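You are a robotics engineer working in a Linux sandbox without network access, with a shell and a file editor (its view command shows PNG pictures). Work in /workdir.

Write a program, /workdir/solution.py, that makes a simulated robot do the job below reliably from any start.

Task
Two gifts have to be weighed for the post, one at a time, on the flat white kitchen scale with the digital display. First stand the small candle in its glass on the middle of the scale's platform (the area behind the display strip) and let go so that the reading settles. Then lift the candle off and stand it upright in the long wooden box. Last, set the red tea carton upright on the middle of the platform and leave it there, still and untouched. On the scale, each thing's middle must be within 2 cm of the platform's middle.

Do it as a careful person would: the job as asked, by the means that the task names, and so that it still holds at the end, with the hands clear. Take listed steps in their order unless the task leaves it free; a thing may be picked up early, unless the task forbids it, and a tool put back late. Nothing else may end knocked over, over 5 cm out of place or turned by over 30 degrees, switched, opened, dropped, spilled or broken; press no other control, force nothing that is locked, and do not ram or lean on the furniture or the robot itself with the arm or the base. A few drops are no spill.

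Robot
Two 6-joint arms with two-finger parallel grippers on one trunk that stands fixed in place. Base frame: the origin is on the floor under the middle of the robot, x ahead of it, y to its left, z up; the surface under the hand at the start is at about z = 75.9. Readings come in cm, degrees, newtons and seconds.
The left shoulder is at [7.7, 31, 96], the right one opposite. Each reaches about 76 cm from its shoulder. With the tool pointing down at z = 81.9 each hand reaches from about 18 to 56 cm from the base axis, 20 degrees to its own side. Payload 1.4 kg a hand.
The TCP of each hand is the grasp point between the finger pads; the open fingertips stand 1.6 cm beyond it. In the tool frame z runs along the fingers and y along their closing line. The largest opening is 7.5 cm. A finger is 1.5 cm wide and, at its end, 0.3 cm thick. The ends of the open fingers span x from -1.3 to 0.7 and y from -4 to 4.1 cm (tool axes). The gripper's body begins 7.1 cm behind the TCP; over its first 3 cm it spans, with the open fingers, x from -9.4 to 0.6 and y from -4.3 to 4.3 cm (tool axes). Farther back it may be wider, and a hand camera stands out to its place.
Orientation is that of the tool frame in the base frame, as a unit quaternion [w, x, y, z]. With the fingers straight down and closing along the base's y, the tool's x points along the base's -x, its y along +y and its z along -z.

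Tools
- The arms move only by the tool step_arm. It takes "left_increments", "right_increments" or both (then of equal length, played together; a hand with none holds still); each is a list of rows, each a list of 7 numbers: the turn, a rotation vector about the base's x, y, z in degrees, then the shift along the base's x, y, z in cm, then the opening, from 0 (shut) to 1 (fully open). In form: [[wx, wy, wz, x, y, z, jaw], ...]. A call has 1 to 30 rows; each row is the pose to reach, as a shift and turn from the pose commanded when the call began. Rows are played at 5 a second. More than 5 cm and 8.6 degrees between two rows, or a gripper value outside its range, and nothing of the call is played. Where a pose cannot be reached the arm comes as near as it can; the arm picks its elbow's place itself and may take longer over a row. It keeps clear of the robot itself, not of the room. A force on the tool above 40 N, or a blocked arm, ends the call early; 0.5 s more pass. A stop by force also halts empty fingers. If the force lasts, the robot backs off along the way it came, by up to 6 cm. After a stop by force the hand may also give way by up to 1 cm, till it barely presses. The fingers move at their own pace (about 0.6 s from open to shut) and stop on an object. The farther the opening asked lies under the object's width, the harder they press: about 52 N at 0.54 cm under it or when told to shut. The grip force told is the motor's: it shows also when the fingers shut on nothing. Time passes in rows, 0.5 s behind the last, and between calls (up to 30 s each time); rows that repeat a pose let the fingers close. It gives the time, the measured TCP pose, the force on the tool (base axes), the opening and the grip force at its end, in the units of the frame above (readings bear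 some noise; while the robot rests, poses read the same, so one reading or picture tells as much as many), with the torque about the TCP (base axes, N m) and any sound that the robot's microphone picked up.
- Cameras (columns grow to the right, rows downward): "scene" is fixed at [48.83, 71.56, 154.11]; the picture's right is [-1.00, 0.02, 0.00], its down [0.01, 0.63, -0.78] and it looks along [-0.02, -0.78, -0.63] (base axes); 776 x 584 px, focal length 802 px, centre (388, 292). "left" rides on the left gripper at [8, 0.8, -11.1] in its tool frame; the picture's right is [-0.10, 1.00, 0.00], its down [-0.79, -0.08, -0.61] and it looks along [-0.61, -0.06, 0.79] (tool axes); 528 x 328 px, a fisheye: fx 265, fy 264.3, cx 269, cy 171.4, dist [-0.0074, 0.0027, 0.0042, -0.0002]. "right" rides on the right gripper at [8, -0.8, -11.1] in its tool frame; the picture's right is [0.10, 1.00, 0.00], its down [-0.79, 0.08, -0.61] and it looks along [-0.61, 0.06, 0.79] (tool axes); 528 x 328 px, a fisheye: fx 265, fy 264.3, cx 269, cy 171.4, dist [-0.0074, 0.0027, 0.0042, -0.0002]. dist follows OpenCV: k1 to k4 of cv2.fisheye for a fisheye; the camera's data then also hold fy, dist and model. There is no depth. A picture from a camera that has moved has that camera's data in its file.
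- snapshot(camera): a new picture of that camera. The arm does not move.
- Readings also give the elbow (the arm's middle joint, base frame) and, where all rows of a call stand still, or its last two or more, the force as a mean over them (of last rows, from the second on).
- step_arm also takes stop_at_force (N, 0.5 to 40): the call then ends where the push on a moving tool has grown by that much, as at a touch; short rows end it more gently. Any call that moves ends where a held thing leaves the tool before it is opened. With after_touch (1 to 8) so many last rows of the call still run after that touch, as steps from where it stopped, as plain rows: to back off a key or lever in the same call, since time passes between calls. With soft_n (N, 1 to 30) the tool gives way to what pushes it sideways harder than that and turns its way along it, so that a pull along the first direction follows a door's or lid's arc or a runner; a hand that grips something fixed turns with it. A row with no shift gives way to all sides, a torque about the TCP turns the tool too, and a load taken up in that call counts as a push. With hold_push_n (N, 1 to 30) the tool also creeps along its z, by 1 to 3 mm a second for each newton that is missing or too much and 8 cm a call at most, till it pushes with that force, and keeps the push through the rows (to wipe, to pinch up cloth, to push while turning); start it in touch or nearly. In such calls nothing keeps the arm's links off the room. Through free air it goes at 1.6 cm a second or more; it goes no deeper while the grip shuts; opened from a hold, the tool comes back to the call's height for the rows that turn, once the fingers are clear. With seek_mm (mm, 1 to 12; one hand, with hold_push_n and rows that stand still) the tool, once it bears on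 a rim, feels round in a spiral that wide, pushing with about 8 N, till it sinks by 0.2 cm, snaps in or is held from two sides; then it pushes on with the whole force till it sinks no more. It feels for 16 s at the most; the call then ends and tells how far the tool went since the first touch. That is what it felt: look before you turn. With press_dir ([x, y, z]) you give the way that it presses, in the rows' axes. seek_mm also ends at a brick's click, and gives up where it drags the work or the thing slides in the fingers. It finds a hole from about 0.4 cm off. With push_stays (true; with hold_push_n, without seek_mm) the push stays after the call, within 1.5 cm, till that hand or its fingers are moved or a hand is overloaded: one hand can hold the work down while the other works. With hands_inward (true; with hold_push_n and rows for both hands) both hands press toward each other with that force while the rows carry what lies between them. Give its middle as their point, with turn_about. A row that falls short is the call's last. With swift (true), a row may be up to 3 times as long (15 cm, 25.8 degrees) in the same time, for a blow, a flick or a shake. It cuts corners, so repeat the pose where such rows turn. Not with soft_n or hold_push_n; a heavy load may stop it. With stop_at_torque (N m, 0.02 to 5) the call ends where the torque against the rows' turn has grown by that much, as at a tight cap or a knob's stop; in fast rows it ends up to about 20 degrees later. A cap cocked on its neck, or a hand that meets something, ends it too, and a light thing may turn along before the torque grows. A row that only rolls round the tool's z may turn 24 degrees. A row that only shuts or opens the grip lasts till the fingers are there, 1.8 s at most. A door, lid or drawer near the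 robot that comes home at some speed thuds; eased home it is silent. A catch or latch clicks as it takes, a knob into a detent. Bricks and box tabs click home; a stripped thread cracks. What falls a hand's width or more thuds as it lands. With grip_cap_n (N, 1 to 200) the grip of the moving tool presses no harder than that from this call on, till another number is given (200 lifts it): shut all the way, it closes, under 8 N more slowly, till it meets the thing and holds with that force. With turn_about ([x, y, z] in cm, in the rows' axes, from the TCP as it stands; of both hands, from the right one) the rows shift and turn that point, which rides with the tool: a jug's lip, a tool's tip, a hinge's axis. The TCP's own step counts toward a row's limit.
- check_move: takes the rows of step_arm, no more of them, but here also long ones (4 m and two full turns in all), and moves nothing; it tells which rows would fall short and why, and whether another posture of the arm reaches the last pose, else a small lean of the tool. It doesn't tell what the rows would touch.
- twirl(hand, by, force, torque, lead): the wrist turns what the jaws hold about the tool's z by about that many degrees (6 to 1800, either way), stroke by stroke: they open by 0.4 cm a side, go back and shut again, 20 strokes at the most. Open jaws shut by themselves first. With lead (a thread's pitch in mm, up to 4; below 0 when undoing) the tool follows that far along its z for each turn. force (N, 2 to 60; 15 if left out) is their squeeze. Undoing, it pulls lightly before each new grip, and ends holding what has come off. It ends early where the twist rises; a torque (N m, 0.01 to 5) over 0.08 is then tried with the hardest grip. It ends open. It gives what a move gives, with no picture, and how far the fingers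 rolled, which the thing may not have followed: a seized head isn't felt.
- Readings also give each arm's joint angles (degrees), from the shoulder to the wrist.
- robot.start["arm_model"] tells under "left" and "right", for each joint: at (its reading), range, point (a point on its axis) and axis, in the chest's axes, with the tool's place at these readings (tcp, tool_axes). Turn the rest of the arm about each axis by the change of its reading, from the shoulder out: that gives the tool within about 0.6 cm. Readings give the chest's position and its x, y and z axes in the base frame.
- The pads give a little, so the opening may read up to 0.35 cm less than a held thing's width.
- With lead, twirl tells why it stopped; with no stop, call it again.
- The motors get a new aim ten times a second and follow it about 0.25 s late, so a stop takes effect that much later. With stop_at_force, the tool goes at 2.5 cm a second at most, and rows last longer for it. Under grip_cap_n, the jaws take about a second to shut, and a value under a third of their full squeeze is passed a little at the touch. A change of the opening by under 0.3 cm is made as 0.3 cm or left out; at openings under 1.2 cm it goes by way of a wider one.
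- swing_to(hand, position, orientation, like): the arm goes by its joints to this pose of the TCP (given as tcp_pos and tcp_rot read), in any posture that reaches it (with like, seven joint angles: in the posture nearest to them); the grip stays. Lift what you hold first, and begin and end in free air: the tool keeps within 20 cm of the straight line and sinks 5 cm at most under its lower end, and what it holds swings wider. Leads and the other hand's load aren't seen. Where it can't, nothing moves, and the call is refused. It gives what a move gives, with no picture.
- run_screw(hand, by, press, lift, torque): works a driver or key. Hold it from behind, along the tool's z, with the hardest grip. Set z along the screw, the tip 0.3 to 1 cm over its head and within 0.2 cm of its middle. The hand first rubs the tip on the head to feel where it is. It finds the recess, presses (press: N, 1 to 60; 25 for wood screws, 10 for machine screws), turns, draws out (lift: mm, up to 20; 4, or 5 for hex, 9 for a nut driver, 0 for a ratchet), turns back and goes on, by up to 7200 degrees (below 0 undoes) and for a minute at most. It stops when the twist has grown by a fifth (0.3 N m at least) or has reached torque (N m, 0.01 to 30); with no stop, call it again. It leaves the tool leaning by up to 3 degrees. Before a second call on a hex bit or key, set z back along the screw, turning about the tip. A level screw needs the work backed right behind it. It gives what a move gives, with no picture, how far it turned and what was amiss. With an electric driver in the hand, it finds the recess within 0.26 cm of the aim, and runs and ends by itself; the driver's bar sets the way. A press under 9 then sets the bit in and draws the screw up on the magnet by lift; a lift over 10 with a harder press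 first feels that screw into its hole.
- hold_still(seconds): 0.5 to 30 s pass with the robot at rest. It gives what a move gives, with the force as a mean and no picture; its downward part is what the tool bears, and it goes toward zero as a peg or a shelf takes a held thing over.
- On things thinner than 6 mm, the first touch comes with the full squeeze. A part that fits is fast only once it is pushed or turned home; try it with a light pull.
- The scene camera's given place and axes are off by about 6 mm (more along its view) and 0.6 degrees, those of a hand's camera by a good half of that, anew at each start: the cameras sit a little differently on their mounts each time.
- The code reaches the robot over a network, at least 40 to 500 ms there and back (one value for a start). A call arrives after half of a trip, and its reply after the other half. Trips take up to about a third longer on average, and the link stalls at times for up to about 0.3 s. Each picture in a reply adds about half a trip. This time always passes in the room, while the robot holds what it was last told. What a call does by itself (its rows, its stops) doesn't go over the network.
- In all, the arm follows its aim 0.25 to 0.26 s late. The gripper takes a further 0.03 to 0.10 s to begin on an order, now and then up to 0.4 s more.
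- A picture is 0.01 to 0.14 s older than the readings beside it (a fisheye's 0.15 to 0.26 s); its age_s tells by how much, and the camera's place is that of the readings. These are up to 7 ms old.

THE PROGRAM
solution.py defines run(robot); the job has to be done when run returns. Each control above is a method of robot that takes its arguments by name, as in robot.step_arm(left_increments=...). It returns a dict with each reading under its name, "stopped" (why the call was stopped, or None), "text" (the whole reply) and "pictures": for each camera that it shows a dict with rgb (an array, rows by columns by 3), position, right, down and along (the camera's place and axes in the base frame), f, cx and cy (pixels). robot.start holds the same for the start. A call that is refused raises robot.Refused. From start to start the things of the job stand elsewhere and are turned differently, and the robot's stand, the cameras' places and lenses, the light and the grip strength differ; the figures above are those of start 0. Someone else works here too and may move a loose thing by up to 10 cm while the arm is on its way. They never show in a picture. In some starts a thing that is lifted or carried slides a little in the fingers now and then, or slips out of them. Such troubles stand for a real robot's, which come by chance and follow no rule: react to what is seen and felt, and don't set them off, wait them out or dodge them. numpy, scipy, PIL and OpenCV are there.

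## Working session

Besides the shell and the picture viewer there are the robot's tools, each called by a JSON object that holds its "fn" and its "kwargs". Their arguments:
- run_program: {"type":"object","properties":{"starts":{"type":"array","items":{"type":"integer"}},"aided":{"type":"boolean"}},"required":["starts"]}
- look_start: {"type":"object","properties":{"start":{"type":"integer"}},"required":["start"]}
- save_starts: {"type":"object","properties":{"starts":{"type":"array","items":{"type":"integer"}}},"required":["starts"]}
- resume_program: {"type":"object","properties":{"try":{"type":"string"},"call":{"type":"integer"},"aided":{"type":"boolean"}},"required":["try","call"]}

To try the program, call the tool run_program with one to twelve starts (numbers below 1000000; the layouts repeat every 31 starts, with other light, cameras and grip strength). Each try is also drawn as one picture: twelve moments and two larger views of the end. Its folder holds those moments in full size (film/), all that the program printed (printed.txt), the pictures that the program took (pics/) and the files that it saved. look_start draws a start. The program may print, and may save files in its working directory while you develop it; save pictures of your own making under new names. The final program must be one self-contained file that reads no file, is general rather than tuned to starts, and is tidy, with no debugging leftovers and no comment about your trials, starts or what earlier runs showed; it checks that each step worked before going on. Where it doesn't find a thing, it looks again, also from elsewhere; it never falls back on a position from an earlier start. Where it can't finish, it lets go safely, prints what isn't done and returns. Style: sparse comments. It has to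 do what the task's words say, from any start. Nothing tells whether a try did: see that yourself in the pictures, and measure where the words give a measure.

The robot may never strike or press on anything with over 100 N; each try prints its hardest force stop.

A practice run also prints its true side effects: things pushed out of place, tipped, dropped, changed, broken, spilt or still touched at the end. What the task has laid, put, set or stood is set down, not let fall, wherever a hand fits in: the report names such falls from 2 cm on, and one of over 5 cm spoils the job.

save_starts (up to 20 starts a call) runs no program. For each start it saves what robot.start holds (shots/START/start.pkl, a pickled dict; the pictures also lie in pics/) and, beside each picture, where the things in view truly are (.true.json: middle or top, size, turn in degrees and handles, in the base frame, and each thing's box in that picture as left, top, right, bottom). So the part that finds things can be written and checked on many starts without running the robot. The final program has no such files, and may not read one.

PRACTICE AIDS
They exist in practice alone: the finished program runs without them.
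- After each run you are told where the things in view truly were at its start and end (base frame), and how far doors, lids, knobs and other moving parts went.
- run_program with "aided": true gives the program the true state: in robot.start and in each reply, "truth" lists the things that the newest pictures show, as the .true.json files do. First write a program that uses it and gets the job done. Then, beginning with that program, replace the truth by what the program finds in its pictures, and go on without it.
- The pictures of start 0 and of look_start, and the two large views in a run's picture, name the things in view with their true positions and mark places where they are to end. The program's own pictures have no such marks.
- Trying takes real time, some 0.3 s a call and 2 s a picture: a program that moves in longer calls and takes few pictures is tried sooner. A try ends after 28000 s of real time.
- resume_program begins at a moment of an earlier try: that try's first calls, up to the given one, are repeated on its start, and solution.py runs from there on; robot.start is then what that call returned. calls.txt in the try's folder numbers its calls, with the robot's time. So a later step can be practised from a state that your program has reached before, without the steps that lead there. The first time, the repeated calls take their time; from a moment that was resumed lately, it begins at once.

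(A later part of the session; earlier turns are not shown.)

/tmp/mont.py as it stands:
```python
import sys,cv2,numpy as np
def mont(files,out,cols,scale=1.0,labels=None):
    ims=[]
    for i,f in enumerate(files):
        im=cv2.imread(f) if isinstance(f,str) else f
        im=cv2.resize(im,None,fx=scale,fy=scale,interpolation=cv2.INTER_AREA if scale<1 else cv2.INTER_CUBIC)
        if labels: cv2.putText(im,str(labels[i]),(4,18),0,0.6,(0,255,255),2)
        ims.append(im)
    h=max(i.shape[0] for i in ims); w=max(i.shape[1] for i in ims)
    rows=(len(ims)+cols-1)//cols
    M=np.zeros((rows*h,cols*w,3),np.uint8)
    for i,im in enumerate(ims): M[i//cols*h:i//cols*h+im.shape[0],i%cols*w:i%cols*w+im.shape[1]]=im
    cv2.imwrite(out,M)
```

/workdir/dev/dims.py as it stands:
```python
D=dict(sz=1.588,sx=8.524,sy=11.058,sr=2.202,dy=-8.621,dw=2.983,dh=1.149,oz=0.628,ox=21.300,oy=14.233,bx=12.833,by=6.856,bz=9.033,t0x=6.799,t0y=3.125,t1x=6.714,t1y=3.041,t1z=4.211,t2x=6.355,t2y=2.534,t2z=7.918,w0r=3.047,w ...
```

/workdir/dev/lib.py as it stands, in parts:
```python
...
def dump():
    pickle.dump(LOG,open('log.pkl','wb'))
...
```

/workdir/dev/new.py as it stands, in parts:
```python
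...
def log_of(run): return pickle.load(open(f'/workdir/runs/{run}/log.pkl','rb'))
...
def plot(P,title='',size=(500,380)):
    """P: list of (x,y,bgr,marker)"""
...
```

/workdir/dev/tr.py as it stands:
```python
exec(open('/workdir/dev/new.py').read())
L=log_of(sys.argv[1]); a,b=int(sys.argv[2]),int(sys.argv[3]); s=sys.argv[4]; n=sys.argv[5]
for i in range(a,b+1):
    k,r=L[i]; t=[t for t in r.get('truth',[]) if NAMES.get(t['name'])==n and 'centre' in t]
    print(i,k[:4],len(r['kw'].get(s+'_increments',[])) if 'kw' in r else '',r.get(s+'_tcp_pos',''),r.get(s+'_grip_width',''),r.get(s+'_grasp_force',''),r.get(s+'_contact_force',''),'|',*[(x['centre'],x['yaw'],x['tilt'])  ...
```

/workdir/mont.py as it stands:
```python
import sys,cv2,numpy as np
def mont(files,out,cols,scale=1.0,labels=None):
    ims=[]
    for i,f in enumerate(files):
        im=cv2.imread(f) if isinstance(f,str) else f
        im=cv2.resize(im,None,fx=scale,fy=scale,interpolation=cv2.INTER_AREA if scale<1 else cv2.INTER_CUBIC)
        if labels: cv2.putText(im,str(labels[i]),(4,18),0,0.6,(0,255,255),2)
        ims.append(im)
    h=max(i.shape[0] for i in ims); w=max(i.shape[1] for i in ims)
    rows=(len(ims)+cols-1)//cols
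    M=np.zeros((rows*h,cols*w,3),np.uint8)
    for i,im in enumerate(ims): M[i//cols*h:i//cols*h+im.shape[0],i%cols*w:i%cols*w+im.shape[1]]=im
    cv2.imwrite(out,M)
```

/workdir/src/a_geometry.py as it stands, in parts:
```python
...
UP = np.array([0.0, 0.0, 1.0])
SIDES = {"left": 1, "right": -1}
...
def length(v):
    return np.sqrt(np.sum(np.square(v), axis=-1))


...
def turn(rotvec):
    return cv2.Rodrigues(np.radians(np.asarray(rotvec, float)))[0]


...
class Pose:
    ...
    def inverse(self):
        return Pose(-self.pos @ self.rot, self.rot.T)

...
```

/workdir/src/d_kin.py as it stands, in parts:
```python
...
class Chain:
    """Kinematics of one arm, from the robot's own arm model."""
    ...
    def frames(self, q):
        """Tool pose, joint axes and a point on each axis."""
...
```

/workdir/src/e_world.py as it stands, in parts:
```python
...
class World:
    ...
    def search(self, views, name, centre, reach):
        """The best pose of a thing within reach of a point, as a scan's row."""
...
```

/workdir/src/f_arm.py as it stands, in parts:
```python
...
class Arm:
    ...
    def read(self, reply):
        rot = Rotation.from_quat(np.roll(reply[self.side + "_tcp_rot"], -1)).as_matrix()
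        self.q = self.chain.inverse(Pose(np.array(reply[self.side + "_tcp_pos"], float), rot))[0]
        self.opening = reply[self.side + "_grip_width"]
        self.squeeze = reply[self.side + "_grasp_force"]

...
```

{"fn": "run_program", "kwargs": {"starts": [7,15,16,17,18,19,20,21], "aided": true}}

```text
start 7: the program ran to its end; ended at 278 s after 113 calls; force stops 0; side effects: none; picture: runs/009_start7/film.png
truly, at the start (base frame, cm): jar candle middle [69.8, 11.1, 80.1], turned -135.0 degrees; kitchen scale pan top [52.0, -3.8, 77.8], turned -45.0 degrees; peg box top [32.4, 9.8, 76.7], turned 109.0 degrees; tea box middle [62.9, -19.1, 79.9], turned -135.0 degrees; kitchen scale tare button middle [48.6, -15.1, 77.9], slid to -0.0 (shut 0.0, open 0.2); kitchen scale middle [50.8, -5.1, 76.9], turned -45.0 degrees; peg box middle [32.4, 9.8, 80.5], turned 109.0 degrees; table pepper shaker middle [74.8, -0.1, 81.0], turned -135.0 degrees
truly, at the end (base frame, cm): jar candle middle [32.3, 9.4, 80.0], turned 127.0 degrees; kitchen scale pan top [52.0, -3.8, 77.8], turned -45.0 degrees; tea box middle [52.1, -3.7, 81.7], turned -150.0 degrees
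truly, parts that move: kitchen scale tare button slides from 0 (shut) to 2 (open) mm: -0 at the start, -0 to -0 on the way, -0 at the end; table lamp switch turns from 0 (shut) to 50 (open) degrees: 50 at the start, 50 to 50 on the way, 50 at the end
Setback: stopped in row 6 (right hand): the held thing left the tool; the commanded pose is now the measured one
calls 114 cpu 85

start 15: the program ran to its end; ended at 213 s after 82 calls; force stops 0; side effects: none; picture: runs/009_start15/film.png
truly, at the start (base frame, cm): jar candle middle [73.3, 7.6, 80.1], turned -135.0 degrees; kitchen scale pan top [54.3, -6.5, 77.8], turned -45.0 degrees; peg box top [32.1, 7.4, 76.7], turned 180.0 degrees; tea box middle [66.5, -22.6, 79.9], turned -135.0 degrees; peg box middle [32.1, 7.4, 80.5], turned 180.0 degrees; kitchen scale tare button middle [50.8, -17.7, 77.9], slid to -0.0 (shut 0.0, open 0.2); kitchen scale middle [53.0, -7.8, 76.9], turned -45.0 degrees; wad of napkins middle [72.7, 19.2, 83.6], turned -95.0 degrees; wad of napkins middle [74.4, 18.6, 84.0], turned -95.0 degrees; napkin holder middle [73.5, 19.1, 81.8], turned -95.0 degrees
truly, at the end (base frame, cm): jar candle middle [31.9, 7.2, 80.0], turned -85.0 degrees; kitchen scale pan top [54.3, -6.5, 77.8], turned -45.0 degrees; tea box middle [54.7, -6.1, 81.7], turned -154.0 degrees
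truly, parts that move: kitchen scale tare button slides from 0 (shut) to 2 (open) mm: -0 at the start, -0 to -0 on the way, -0 at the end; table lamp switch turns from 0 (shut) to 50 (open) degrees: 50 at the start, 50 to 50 on the way, 50 at the end
calls 83 cpu 71

start 16: the program ran to its end; ended at 214 s after 100 calls; force stops 0; side effects: none; picture: runs/009_start16/film.png
truly, at the start (base frame, cm): jar candle middle [71.2, -16.8, 80.1], turned 135.0 degrees; kitchen scale pan top [57.1, 2.3, 77.8], turned -135.0 degrees; peg box top [72.9, 30.1, 76.7], turned 62.0 degrees; tea box middle [41.0, -9.9, 79.9], turned 135.0 degrees; kitchen scale tare button middle [45.9, 5.7, 77.9], slid to -0.0 (shut 0.0, open 0.2); kitchen scale middle [55.9, 3.5, 76.9], turned -135.0 degrees; peg box middle [72.9, 30.1, 80.5], turned 62.0 degrees; table pepper shaker middle [60.0, -21.8, 81.0], turned 135.0 degrees; table salt shaker middle [63.3, -26.5, 81.0], turned 135.0 degrees
truly, at the end (base frame, cm): jar candle middle [70.4, 24.6, 80.0], turned 133.0 degrees; kitchen scale pan top [57.1, 2.3, 77.8], turned -135.0 degrees; peg box top [72.9, 30.1, 76.7], turned 62.0 degrees; tea box middle [57.3, 2.2, 81.7], turned 152.0 degrees
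truly, parts that move: kitchen scale tare button slides from 0 (shut) to 2 (open) mm: -0 at the start, -0 to -0 on the way, -0 at the end; table lamp switch turns from 0 (shut) to 50 (open) degrees: 50 at the start, 50 to 50 on the way, 50 at the end
Setback: something has been moved
calls 101 cpu 75

start 17: the program ran to its end; ended at 317 s after 127 calls; force stops 0; side effects: jar candle tipped; jar candle was dropped, not set down; jar candle was let fall 10 cm into its place; picture: runs/009_start17/film.png
truly, at the start (base frame, cm): jar candle middle [71.2, -16.8, 80.1], turned 135.0 degrees; kitchen scale pan top [57.1, 2.3, 77.8], turned -135.0 degrees; peg box top [70.6, 30.8, 76.7], turned 45.0 degrees; tea box middle [41.0, -9.9, 79.9], turned 135.0 degrees; kitchen scale tare button middle [45.9, 5.7, 77.9], slid to -0.0 (shut 0.0, open 0.2); kitchen scale middle [55.9, 3.5, 76.9], turned -135.0 degrees; table pepper shaker middle [60.0, -21.8, 81.0], turned 135.0 degrees; table salt shaker middle [63.3, -26.5, 81.0], turned 135.0 degrees
truly, at the end (base frame, cm): jar candle middle [65.1, 12.4, 79.4], turned 141.0 degrees; kitchen scale pan top [57.1, 2.2, 77.8], turned -135.0 degrees; peg box top [70.8, 31.3, 76.7], turned 46.0 degrees; tea box middle [41.0, -9.9, 79.9], turned 135.0 degrees
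truly, parts that move: kitchen scale tare button slides from 0 (shut) to 2 (open) mm: -0 at the start, -0 to -0 on the way, -0 at the end; table lamp switch turns from 0 (shut) to 50 (open) degrees: 50 at the start, 50 to 50 on the way, 50 at the end
Setback: stopped in row 11 (left hand): the held thing left the tool; the commanded pose is now the measured one
Setback: the candle is not where it was
Setback: the candle is not where it was
Setback: the candle is not where it was
Setback: the candle is not where it was
Setback: the candle is not where it was
Setback: the candle is not where it was
Setback: the candle is not where it was
Setback: the candle is not where it was
Setback: the candle is not where it was
Giving up: the candle is not where it was
Not done: the candle in the box
Not done: the carton on the scale
calls 128 cpu 126

start 18: the program ran to its end; ended at 247 s after 95 calls; force stops 0; side effects: none; picture: runs/009_start18/film.png
truly, at the start (base frame, cm): jar candle middle [71.2, -16.8, 80.1], turned 135.0 degrees; kitchen scale pan top [57.1, 2.3, 77.8], turned -135.0 degrees; tea box middle [41.0, -9.9, 79.9], turned 135.0 degrees; kitchen scale tare button middle [45.9, 5.7, 77.9], slid to -0.0 (shut 0.0, open 0.2); kitchen scale middle [55.9, 3.5, 76.9], turned -135.0 degrees; peg box middle [71.1, 31.6, 80.5], turned -106.0 degrees; table salt shaker middle [63.3, -26.5, 81.0], turned 135.0 degrees; table pepper shaker middle [60.0, -21.8, 81.0], turned 135.0 degrees
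truly, at the end (base frame, cm): jar candle middle [70.7, 28.5, 80.0], turned 154.0 degrees; tea box middle [57.4, 2.0, 81.7], turned 151.0 degrees
truly, parts that move: kitchen scale tare button slides from 0 (shut) to 2 (open) mm: -0 at the start, -0 to -0 on the way, -0 at the end; table lamp switch turns from 0 (shut) to 50 (open) degrees: 50 at the start, 50 to 50 on the way, 50 at the end
Setback: something has been moved
calls 96 cpu 75

start 19: the program ran to its end; ended at 392 s after 180 calls; force stops 0; side effects: none; picture: runs/009_start19/film.png
truly, at the start (base frame, cm): jar candle middle [73.3, 7.6, 80.1], turned -135.0 degrees; kitchen scale pan top [54.3, -6.5, 77.8], turned -45.0 degrees; peg box top [29.8, 1.9, 76.7], turned -128.0 degrees; tea box middle [66.5, -22.6, 79.9], turned -135.0 degrees; peg box middle [29.8, 1.9, 80.5], turned -128.0 degrees; kitchen scale tare button middle [50.8, -17.7, 77.9], slid to -0.0 (shut 0.0, open 0.2); kitchen scale middle [53.0, -7.8, 76.9], turned -45.0 degrees; wad of napkins middle [72.7, 19.2, 83.6], turned -95.0 degrees
truly, at the end (base frame, cm): jar candle middle [31.7, 4.1, 80.0], turned 151.0 degrees; kitchen scale pan top [54.3, -6.5, 77.8], turned -45.0 degrees; tea box middle [54.4, -6.3, 81.7], turned -153.0 degrees
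truly, parts that move: kitchen scale tare button slides from 0 (shut) to 2 (open) mm: -0 at the start, -0 to -0 on the way, -0 at the end; table lamp switch turns from 0 (shut) to 50 (open) degrees: 50 at the start, 50 to 50 on the way, 50 at the end
Setback: stopped in row 7 (left hand): the held thing left the tool; the commanded pose is now the measured one
Setback: stopped in row 6 (right hand): the held thing left the tool; the commanded pose is now the measured one
Setback: stopped in row 5 (right hand): the held thing left the tool; the commanded pose is now the measured one
Setback: the fingers do not get round the carton
calls 181 cpu 114

start 20: the program ran to its end; ended at 234 s after 85 calls; force stops 0; side effects: none; picture: runs/009_start20/film.png
truly, at the start (base frame, cm): jar candle middle [73.3, 7.6, 80.1], turned -135.0 degrees; kitchen scale pan top [54.3, -6.5, 77.8], turned -45.0 degrees; peg box top [30.0, 10.8, 76.7], turned 127.0 degrees; tea box middle [66.5, -22.6, 79.9], turned -135.0 degrees; peg box middle [30.0, 10.8, 80.5], turned 127.0 degrees; kitchen scale tare button middle [50.8, -17.7, 77.9], slid to -0.0 (shut 0.0, open 0.2); kitchen scale middle [53.0, -7.8, 76.9], turned -45.0 degrees; wad of napkins middle [72.7, 19.2, 83.6], turned -95.0 degrees
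truly, at the end (base frame, cm): jar candle middle [29.9, 11.1, 80.0], turned 172.0 degrees; kitchen scale pan top [54.3, -6.5, 77.8], turned -45.0 degrees; peg box top [30.0, 10.8, 76.7], turned 127.0 degrees; tea box middle [54.5, -6.3, 81.7], turned -154.0 degrees
truly, parts that move: kitchen scale tare button slides from 0 (shut) to 2 (open) mm: -0 at the start, -0 to -0 on the way, -0 at the end; table lamp switch turns from 0 (shut) to 50 (open) degrees: 50 at the start, 50 to 50 on the way, 50 at the end
calls 86 cpu 74

start 21: the program ran to its end; ended at 202 s after 87 calls; force stops 0; side effects: none; picture: runs/009_start21/film.png
truly, at the start (base frame, cm): jar candle middle [71.2, -16.8, 80.1], turned 135.0 degrees; kitchen scale pan top [57.1, 2.3, 77.8], turned -135.0 degrees; peg box top [66.5, 31.6, 76.7], turned 45.0 degrees; tea box middle [41.0, -9.9, 79.9], turned 135.0 degrees; kitchen scale tare button middle [45.9, 5.7, 77.9], slid to -0.0 (shut 0.0, open 0.2); kitchen scale middle [55.9, 3.5, 76.9], turned -135.0 degrees; table salt shaker middle [63.3, -26.5, 81.0], turned 135.0 degrees; table pepper shaker middle [60.0, -21.8, 81.0], turned 135.0 degrees; battery table lamp middle [72.8, -29.7, 89.8], turned 135.0 degrees
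truly, at the end (base frame, cm): jar candle middle [64.5, 29.7, 80.0], turned 123.0 degrees; kitchen scale pan top [57.1, 2.3, 77.8], turned -135.0 degrees; peg box top [66.5, 31.6, 76.7], turned 45.0 degrees; tea box middle [57.4, 2.3, 81.7], turned 153.0 degrees
truly, parts that move: kitchen scale tare button slides from 0 (shut) to 2 (open) mm: -0 at the start, -0 to -0 on the way, -0 at the end; table lamp switch turns from 0 (shut) to 50 (open) degrees: 50 at the start, 50 to 50 on the way, 50 at the end
calls 88 cpu 72
```

```bash
cd /workdir; python3 dev/tr.py 009_start17 46 60 left candle | cut -c1-190; grep -E "^\[(3[6-9]|4[0-9]|5[0-9]|6[0-3]) " runs/009_start17/dev.txt | grep -vE "scale true|carton true" | cut -c1-210 | tail -42
```

```text
46 snap 0     | ([57.4, 2.3, 81.1], 150.0, 0)  
47 step 4 [57.97, 2.82, 82.01] 6.92 37.6 [-3.4, 1.7, 1.9] | ([57.3, 2.1, 81.1], 150.0, 0)  
48 step 6 [57.13, 3.25, 83.63] 6.92 37.2 [5.5, -2.7, -5.0] | ([56.4, 2.5, 82.6], 150.0, 1)  
49 snap 0     | ([56.4, 2.6, 82.6], 150.0, 1)  
50 step 23 [62.3, 11.97, 93.67] 2.7 0.0 [-1.9, 0.2, 0.5] | ([65.1, 12.4, 79.4], 141.0, 89) stopped in row 11 (left hand): the held thing left [('heard', 'thud')]
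51 step 4 [62.27, 11.94, 93.69] 7.5 0.0 [1.0, 0.5, -0.6] | ([65.1, 12.4, 79.4], 141.0, 89)  
52 snap 0     | ([65.1, 12.4, 79.4], 141.0, 89)  
53 snap 0     | ([65.1, 12.4, 79.4], 141.0, 89)  
54 step 17 [31.57, 21.35, 103.2] 7.5 0.0 [0.3, 1.3, -0.2] | ([65.1, 12.4, 79.4], 141.0, 89)  
55 snap 0     | ([65.1, 12.4, 79.4], 141.0, 89)  
56 snap 0     | ([65.1, 12.4, 79.4], 141.0, 89)  
57 step 12 [55.93, 10.23, 87.02] 7.5 0.0 [-4.1, 3.4, -0.2] | ([65.1, 12.4, 79.4], 141.0, 89)  
58 snap 0     | ([65.1, 12.4, 79.4], 141.0, 89)  
59 snap 0     | ([65.1, 12.4, 79.4], 141.0, 89)  
60 step 10 [59.75, 11.55, 83.7] 7.5 0.1 [-5.6, 2.9, -0.2] | ([65.1, 12.4, 79.4], 141.0, 89)  
[43 t133]   follow left n=6 miss [-0.23  0.15 -0.19] [ 0.  1. -1.  1. -0.  1.] [ 0.04  0.18 -0.58  0.06  0.01  0.01] 7.5
[44 t133]  view 18 left scale:0.53/0.3 box:0.64/0.3 carton:0.71/0.2 tray:0.52/0.4 lamp:0.61/0.5 second:0.72/1.0 napkin:0.59/0.4 candle:0.67/1.0
[44 t133]     box true [70.6 30.8 80.5] tilt 0 err [ 0.52 -0.69 -0.  ] yaw -1.5 
[44 t133]     candle true [57.4  2.3 81.1] tilt 0 err [-0.01 -0.52  0.01] yaw 0.0 
[44 t133] off [-0.53  0.05  3.03]
[45 t136]   follow left n=6 miss [ 0.17 -0.12  0.16] [-1.  1. -1.  1. -1.  0.] [-0.08 -0.16  0.69 -0.46 -0.24 -0.16] 7.5
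[46 t136]  view 19 left scale:0.63/0.3 box:0.67/0.2 carton:0.78/0.1 tray:0.59/0.4 lamp:0.60/0.5 second:0.62/1.0 napkin:0.63/0.2 candle:0.56/0.9
[46 t136]     box true [70.6 30.8 80.5] tilt 0 err [ 0.59 -0.75 -0.01] yaw -1.6 
[46 t136]     candle true [57.4  2.3 81.1] tilt 0 err [ 0.07 -0.48  0.01] yaw 0.0 
[46 t136] off [ 0.07  0.17 -0.13]
[48 t141]   follow left n=5 miss [-0.11  0.07 -0.46] [-0. -1.  1.  1. -0.  0.] [ 0.23 -0.44 -0.08  0.    0.59 -0.29] 6.92
[49 t141]  view 20 left scale:0.63/0.3 box:0.68/0.3 carton:0.73/0.1 tray:0.55/0.4 lamp:0.60/0.5 second:0.67/1.0 candle:0.63/0.8
[49 t141]     box true [70.6 30.8 80.5] tilt 0 err [ 0.6  -0.75 -0.01] yaw -1.6 
[49 t141]     candle true [56.4  2.6 82.6] tilt 1 err [ 0.06 -0.4   0.06] yaw 0.0 [-0.25  1.24  0.47  0.04 -0.07 -0.12]
[49 t141]   routes [1.28 1.35 1.66 1.4  1.45 1.67  inf  inf  inf  inf  inf  inf  inf  inf  inf  inf  inf  inf]
[50 t146] SOUND thud
[50 t146] STOPPED time_s: 145.7
[50 t146] AGAIN stopped in row 11 (left hand): the held thing left the tool; the commanded pose is now the measured one
[53 t148]  view 21 left scale:0.81/0.1 box:0.78/0.1 tray:0.64/0.5 lamp:0.74/1.0 shaker:0.82/0.7 second:0.59/1.0 napkin:0.61/1.0
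[53 t148]  view 22 scene scale:0.79/0.6 box:0.73/0.7 carton:0.70/0.1 tray:0.58/0.6 lamp:0.67/1.0 shaker:0.90/1.0 second:0.88/1.0 napkin:0.59/1.0
[53 t148]     box true [70.8 31.3 80.5] tilt 0 err [ 0.58 -0.99 -0.01] yaw -1.9 
[53 t148]     candle true [65.1 12.4 79.4] tilt 89 err [-2.92 -1.67 -0.1 ] yaw 0.0 
[53 t148]   routes [1.44 1.44 1.44 1.53 1.38 1.41 1.41 1.5  1.32 1.74 1.74 1.83]
[54 t155]   follow left n=16 miss [0.03 0.1  0.2 ] [ 1. -1.  1.  1.  1.  1.] [ 0.37  0.59 -0.13  0.27  0.22  0.01] 7.5
[56 t155]  view 23 left scale:0.78/0.7 box:0.62/0.7 carton:0.71/1.0 tray:0.46/0.5 napkin:0.42/0.3 candle:0.37/1.0
[56 t155]  view 24 scene scale:0.82/0.9 box:0.71/0.7 carton:0.73/1.0 tray:0.62/0.8 lamp:0.65/1.0 shaker:0.90/1.0 second:0.89/1.0 napkin:0.55/1.0 candle:0.37/0.8
[56 t155]     candle true [65.1 12.4 79.4] tilt 89 err [-0.99 -1.32 -0.11] yaw 0.0 
[56 t155] plan candle (np.float64(8.54664255684187), Grasp(side='left', yaw=np.float64(11.955005625877483), pitch=50, height=5.2, slope=40))
[56 t155]   routes [1.23 1.26 1.26 1.47  inf  inf  inf  inf  inf  inf  inf  inf]
[57 t163]   follow left n=11 miss [-0.01 -0.34  0.04] [ 1.  1. -1. -1.  1.  1.] [-0.23 -0.04  0.11  0.14  0.26 -0.17] 7.5
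[59 t163]  view 25 left scale:0.69/0.3 box:0.64/0.8 tray:0.69/0.4 lamp:0.86/0.2 napkin:0.64/1.0
[59 t163]  view 26 scene scale:0.81/0.8 box:0.72/0.7 carton:0.77/0.1 tray:0.62/0.8 lamp:0.66/1.0 shaker:0.90/1.0 second:0.88/1.0 napkin:0.57/1.0 candle:0.45/0.8
[59 t163]     box true [70.8 31.3 80.5] tilt 0 err [ 0.73 -0.96 -0.  ] yaw -1.9 
[59 t163]     candle true [65.1 12.4 79.4] tilt 89 err [-0.79 -1.4  -0.11] yaw 0.0 
[59 t163] off [-0.49  0.3  11.11]
[60 t168]   follow left n=9 miss [-0.15  0.12 -0.24] [-1.  1. -1. -1. -1. -1.] [ 0.08 -0.06 -0.24 -0.14  0.05 -0.22] 7.5
[61 t168]  view 27 left scale:0.69/0.3 box:0.61/0.7 tray:0.65/0.3 napkin:0.66/1.0
[61 t168]     box true [70.8 31.3 80.5] tilt 0 err [ 0.76 -1.01 -0.  ] yaw -1.9 
[61 t168]     candle true [65.1 12.4 79.4] tilt 89 err [-0.76 -1.43 -0.11] yaw 0.0 
[61 t168] AGAIN the candle is not where it was
[61 t168]   routes [-4.64  0.18  0.33  0.18  0.36  0.18  0.38  0.2 ]
[62 t173]   follow left n=12 miss [ 0.15 -0.04 -0.3 ] [ 1. -1.  1.  1.  1.  1.] [ 0.12 -0.54  0.2   0.28  0.2  -0.03] 7.5
```

View /workdir/runs/009_start17/film.png

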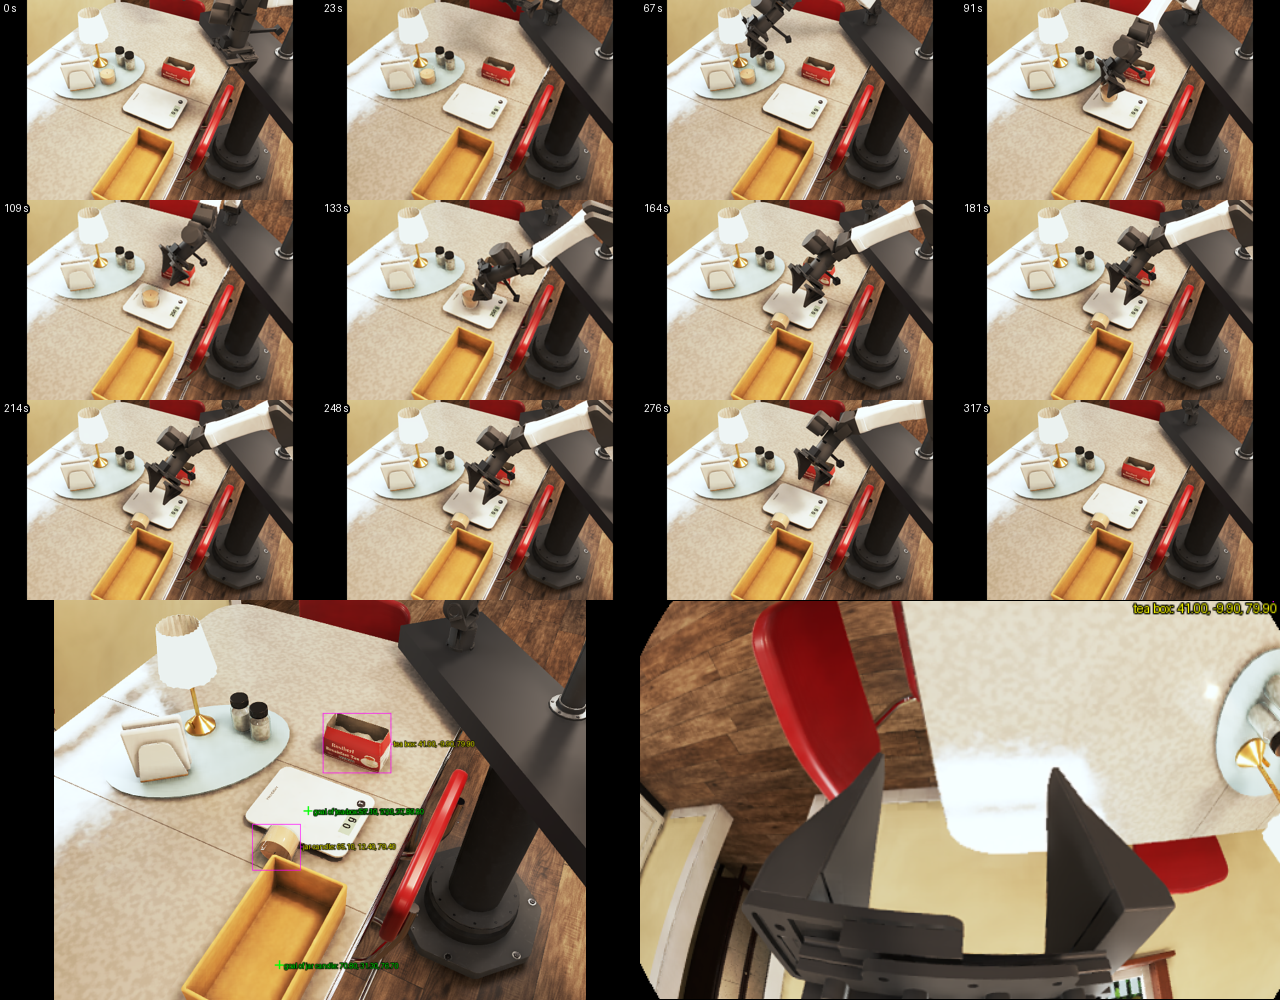

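```bash
cd /workdir; python3 dev/ev.py runs/009_start{7,16,18,19} | grep -v "^   13 find" | cut -c1-140; grep -E "off|AGAIN|plan" runs/009_start19/dev.txt | tail -22 | cut -c1-170; python3 - <<'E'
import re,glob,numpy as np
M={}
for f in glob.glob('/workdir/runs/00[789]*/dev.txt'):
    if '009_start17' in f: continue
    for l in open(f):
        if ' view ' in l:
            cam='scene' if ' scene ' in l else 'hand'
            for n,m,s in re.findall(r'(\w+):([\d.]+)/([\d.]+)',l): M.setdefault((n,cam),[]).append((float(m),float(s)))
for k,v in sorted(M.items()):
    v=np.array(v); print(k,len(v),np.percentile(v[v[:,1]>.35,0],[0,1,5,25,50]).round(2))
E
```

```text
== 009_start7
   34 step_arm candle [51.8, -2.9, 88.6] -> [52.0, -3.9, 84.5] dyaw -7.0 tilt 4 held
   37 step_arm candle [52.0, -3.9, 84.5] -> [51.7, -3.9, 82.0] dyaw -1.0 tilt 4 held
   39 step_arm candle [51.6, -4.0, 81.3] -> [51.6, -3.9, 81.1] dyaw 0.0 tilt 0 
   39 candle on scale, off by 0.4
   81 AGAIN stopped in row 6 (right hand): the held thing left the tool; the commanded pose is now the measured one
   85 carton on scale, off by 0.4
   108 carton on scale, off by 0.1
== 009_start16
   43 candle on scale, off by 0.4
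   73 step_arm carton [41.0, -9.9, 79.9] -> [42.9, -2.8, 79.9] dyaw 2.0 tilt 0 
   75 MOVED carton [ -0.26  41.99  -9.36 132.58] [  0.72  43.42  -2.91 138.4 ]
   75 AGAIN something has been moved
   95 carton on scale, off by 0.2
== 009_start18
   39 candle on scale, off by 0.1
   67 step_arm carton [41.0, -9.9, 79.9] -> [37.1, -13.3, 79.9] dyaw 3.0 tilt 0 
   69 MOVED carton [ -0.07  40.46  -9.44 134.76] [  0.66  36.93 -12.89 140.  ]
   69 AGAIN something has been moved
   90 carton on scale, off by 0.4
== 009_start19
   26 step_arm candle [72.6, 7.9, 81.4] -> [67.1, 7.6, 80.1] dyaw -6.0 tilt 0 
   26 AGAIN stopped in row 7 (left hand): the held thing left the tool; the commanded pose is now the measured one
   29 MOVED candle [-0.2  66.28  4.97  0.  ] [ 0.43 67.18  7.32  0.  ]
   50 candle on scale, off by 0.3
   93 step_arm carton [65.6, -22.9, 81.1] -> [65.5, -23.2, 79.9] dyaw -5.0 tilt 0 
   93 AGAIN stopped in row 6 (right hand): the held thing left the tool; the commanded pose is now the measured one
   97 MOVED carton [ -0.04  62.02 -18.22  38.83] [  0.71  65.54 -23.4   38.42]
   110 step_arm carton [64.7, -23.4, 81.2] -> [65.0, -23.4, 79.9] dyaw -1.0 tilt 0 
   110 AGAIN stopped in row 5 (right hand): the held thing left the tool; the commanded pose is now the measured one
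   114 MOVED carton [ -0.11  63.59 -21.31  34.21] [  0.7   65.09 -23.63  38.42]
   131 step_arm carton [65.0, -23.4, 79.9] -> [65.5, -23.2, 79.9] dyaw -1.0 tilt 0 
   136 step_arm carton [65.5, -23.2, 79.9] -> [65.8, -22.9, 79.9] dyaw -1.0 tilt 0 
   141 step_arm carton [65.8, -22.9, 79.9] -> [66.1, -22.7, 79.9] dyaw 0.0 tilt 0 
   146 step_arm carton [66.2, -22.6, 79.9] -> [66.5, -22.4, 79.9] dyaw -1.0 tilt 0 
   149 AGAIN the fingers do not get round the carton
   152 MOVED carton [  0.68  66.38 -22.55  37.24] [  0.78  66.53 -22.55  36.85]
   175 carton on scale, off by 0.2
[97 t235] plan carton (np.float64(0.8198756479134797), Grasp(side='right', yaw=np.float64(38.73110842414536), pitch=35, height=4.8, slope=55))
[100 t241] off [ 0.23 -0.16 10.82]
[102 t247] off [-0.14  0.31  6.06]
[104 t250] off [0.23 0.08 2.94]
[106 t254] off [-0.36 -0.09  0.07]
[110 t264] AGAIN stopped in row 5 (right hand): the held thing left the tool; the commanded pose is now the measured one
[114 t270] plan carton (np.float64(0.5269772993553513), Grasp(side='right', yaw=np.float64(38.97771772991096), pitch=35, height=4.8, slope=55))
[117 t276] off [ 0.26 -0.05 11.18]
[119 t282] off [-0.55  0.01  5.75]
[123 t288] off [-0.01  0.17  2.91]
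[127 t293] off [ 0.05 -0.29  2.96]
[130 t297] off [ 0.11 -0.04  2.93]
[135 t304] off [0.78 0.6  1.42]
[140 t312] off [0.9  0.63 1.38]
[145 t319] off [0.98 0.62 1.35]
[149 t326] AGAIN the fingers do not get round the carton
[152 t330] plan carton (np.float64(1.040297042491644), Grasp(side='right', yaw=np.float64(35.641233428417365), pitch=40, height=4.8, slope=50))
[155 t335] off [-0.9  -0.21 10.68]
[158 t342] off [-0.38  0.35  5.75]
[160 t345] off [0.02 0.26 3.14]
[163 t350] off [ 0.08 -0.08  2.98]
[165 t353] off [-0.15 -0.17  0.03]
('box', 'hand') 325 [0.56 0.58 0.61 0.66 0.71]
('box', 'scene') 264 [0.59 0.62 0.64 0.69 0.72]
('candle', 'hand') 406 [0.34 0.35 0.47 0.58 0.63]
('candle', 'scene') 223 [0.31 0.31 0.36 0.51 0.61]
('carton', 'hand') 514 [0.48 0.54 0.61 0.7  0.76]
('carton', 'scene') 253 [0.41 0.56 0.64 0.69 0.71]
('lamp', 'hand') 425 [0.37 0.44 0.59 0.67 0.73]
('lamp', 'scene') 257 [0.31 0.33 0.35 0.42 0.48]
('napkin', 'hand') 519 [0.39 0.45 0.49 0.56 0.6 ]
('napkin', 'scene') 252 [0.36 0.39 0.41 0.45 0.5 ]
('scale', 'hand') 538 [0.46 0.5  0.57 0.69 0.75]
('scale', 'scene') 264 [0.73 0.74 0.76 0.79 0.8 ]
('second', 'hand') 359 [0.4  0.43 0.51 0.6  0.69]
('second', 'scene') 197 [0.81 0.82 0.84 0.88 0.89]
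('shaker', 'hand') 435 [0.4  0.43 0.45 0.57 0.66]
('shaker', 'scene') 211 [0.74 0.77 0.83 0.86 0.88]
('tray', 'hand') 593 [0.35 0.36 0.4  0.49 0.54]
('tray', 'scene') 266 [0.55 0.55 0.58 0.74 0.76]
```

```bash
cd /workdir; grep -E "^\[(12[6-9]|13[0-6]) " runs/009_start19/dev.txt | grep -vE "scale true|box true|candle true" | cut -c1-200; python3 dev/tr.py 009_start19 127 135 right carton | cut -c1-150; python3 - <<'E'
import cv2,numpy as np,re
t=open('/workdir/runs/009_start19/dev.txt').read()
ns=[int(re.search(r'\[%d t\d+\]  view (\d+)'%k,t).group(1)) for k in (130,135)]
ims=[cv2.imread(f'/workdir/runs/009_start19/v{n:02d}.jpg') for n in ns]
cv2.imwrite('/tmp/v/a.png',np.hstack(ims))
E
```

```text
[126 t293]   follow right n=1 miss [-0.1   0.   -0.03] [-1.  1. -1.  0. -0. -0.] [ 0.02  0.13 -0.28 -0.09  0.45  0.06] 7.49
[127 t293]  view 53 right scale:0.79/0.5 carton:0.86/0.7 tray:0.69/0.3 shaker:0.64/1.0 second:0.84/0.6 napkin:0.39/0.2
[127 t293]     carton true [ 65.  -23.4  79.9] tilt 0 err [-0.17 -0.11  0.04] yaw -0.9 
[127 t293] off [ 0.05 -0.29  2.96]
[128 t296]   follow right n=3 miss [0.36 0.07 0.05] [-1. -1.  1. -1.  1.  1.] [-0.   -0.39  0.6   0.46  0.16 -0.08] 7.49
[129 t297]   follow right n=1 miss [0.09 0.02 0.04] [-1. -1.  1. -0.  0.  0.] [-0.04 -0.09  0.2   0.05 -0.13 -0.16] 7.49
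[130 t297]  view 54 right scale:0.79/0.5 carton:0.85/0.7 tray:0.71/0.3 shaker:0.67/1.0 second:0.86/0.6 napkin:0.48/0.3
[130 t297]     carton true [ 65.  -23.4  79.9] tilt 0 err [-0.17 -0.14  0.04] yaw -0.9 
[130 t297] off [ 0.11 -0.04  2.93]
[131 t301]   follow right n=6 miss [ 0.39 -0.21  1.57] [ 1.  1. -1.  1.  1.  1.] [ 0.25  1.82 -0.6   0.55  0.04 -0.29] 7.49
[132 t302]   follow right n=1 miss [ 0.49 -0.13  1.42] [1. 1. 1. 0. 0. 0.] [ 0.24  0.86  1.05 -0.53  0.34  0.08] 7.49
[133 t303]   follow right n=1 miss [ 0.47 -0.12  1.37] [1. 1. 1. 0. 0. 0.] [ 0.14  1.16  0.29 -0.41  0.29 -0.08] 7.49
[134 t304]   follow right n=1 miss [ 0.48 -0.12  1.38] [1. 1. 1. 0. 0. 0.] [ 0.14  1.07  0.5  -0.47  0.29 -0.08] 7.49
[135 t304]  view 55 right scale:0.77/0.3 carton:0.82/0.7 tray:0.67/0.3 shaker:0.57/0.7 second:0.77/0.4 napkin:0.55/0.4
[135 t304]     carton true [ 65.5 -23.2  79.9] tilt 0 err [-0.3   0.1   0.03] yaw -0.6 
[135 t304] off [0.78 0.6  1.42]
[136 t308]   follow right n=5 miss [ 0.61 -0.23  1.7 ] [ 1.  1. -1.  1.  1.  1.] [ 0.36  0.82  1.65 -0.91  0.44  0.29] 7.49
127 snap 0     | ([65.0, -23.4, 79.9], -141.0, 0)  
128 step 4 [64.33, -24.36, 83.93] 7.49 0.1 [4.1, 0.4, -1.5] | ([65.0, -23.4, 79.9], -141.0, 0)  
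129 step 2 [64.06, -24.41, 83.91] 7.49 0.1 [8.9, -0.1, -0.6] | ([65.0, -23.4, 79.9], -141.0, 0)  
130 snap 0     | ([65.0, -23.4, 79.9], -141.0, 0)  
131 step 7 [65.75, -23.63, 83.03] 7.49 0.1 [-9.0, -0.3, 3.9] | ([65.5, -23.2, 79.9], -142.0, 0)  
132 step 2 [65.8, -23.56, 82.91] 7.49 0.1 [6.9, -2.8, 7.0] | ([65.5, -23.2, 79.9], -142.0, 0)  
133 step 2 [65.79, -23.55, 82.85] 7.49 0.1 [-2.2, -2.3, 8.2] | ([65.5, -23.2, 79.9], -142.0, 0)  
134 step 2 [65.8, -23.55, 82.86] 7.49 0.0 [2.9, -3.4, 8.6] | ([65.5, -23.2, 79.9], -142.0, 0)  
135 snap 0     | ([65.5, -23.2, 79.9], -142.0, 0)  
```

View /tmp/v/a.png

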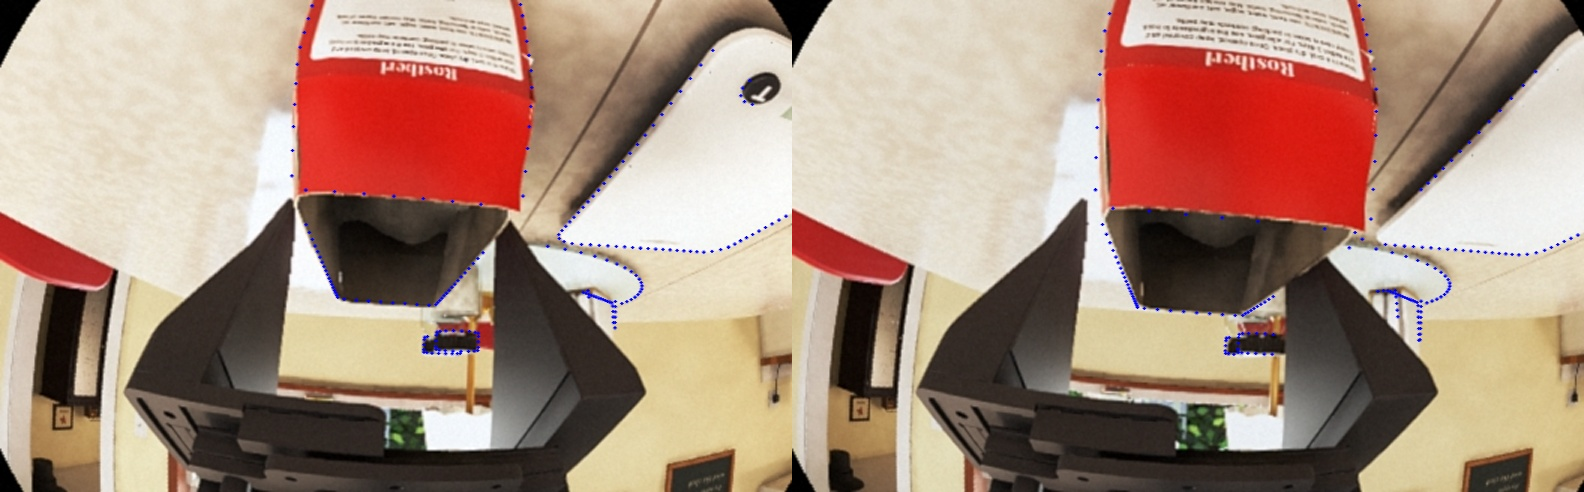

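```bash
cd /workdir; cat > dev/lag.py <<'E'
exec(open('/workdir/dev/new.py').read())
def moves(run):
    L=log_of(run); st=L[0][1]; out=[]
    P=lambda r,k:Pose(np.array(r[k+'_tcp_pos'],float),Rotation.from_quat(np.roll(r[k+'_tcp_rot'],-1)).as_matrix())
    ch={k:Chain(st,k) for k in SIDES}; cmd={k:P(st,k) for k in SIDES}; q={k:ch[k].inverse(cmd[k])[0] for k in SIDES}
    for i,(m,r) in enumerate(L):
        if m!='step_arm': continue
        k='left' if 'left_increments' in r['kw'] else 'right'; rows=np.array(r['kw'][k+'_increments'])
        aims=np.array([ch[k].inverse(cmd[k])[0]]+[ch[k].inverse(Pose(cmd[k].pos+x[3:6],turn(x[:3])@cmd[k].rot))[0] for x in rows])
        cmd[k]=Pose(cmd[k].pos+rows[-1,3:6],turn(rows[-1,:3])@cmd[k].rot); now=ch[k].inverse(P(r,k))[0]
        stop=bool(r['stopped']) or any('out of reach' in x for x in r)
        if stop: cmd[k]=P(r,k)
        tool,ax,pt=ch[k].frames(now)
        out.append(dict(run=run,i=i,side=k,aims=aims,q0=q[k],q=now,stop=stop,w=r[k+'_grip_width'],tcp=tool.pos,reach=length((pt[4]-pt[1])[:2]),arm=np.sum(ax*np.cross(tool.pos-pt,UP),-1)/100))
        q[k]=now
    return out
if __name__=='__main__':
    M=[m for r in sorted(glob.glob('runs/00[789]*')) for m in moves(os.path.basename(r))]
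    pickle.dump(M,open('/tmp/moves.pkl','wb')); print(len(M))
    ims=[]
    for j in range(6):
        P=[]
        for m in M:
            if m['stop'] or m['w']<7.4 or m['tcp'][2]<84.5: continue
            d=m['q'][j]-m['q0'][j]; P.append((np.sign(d)*np.log10(1+abs(d)*10),np.clip(m['aims'][-1,j]-m['q'][j],-2,2),(255,0,0) if m['aims'][-1,j]>m['aims'][-3 if len(m['aims'])>2 else 0,j] else (0,0,255),0))
        ims.append(plot(P,'j%d'%j))
    cv2.imwrite('/tmp/v/a.png',np.vstack([np.hstack(ims[:3]),np.hstack(ims[3:])]))
E
python3 dev/lag.py
```

```text
1389
```

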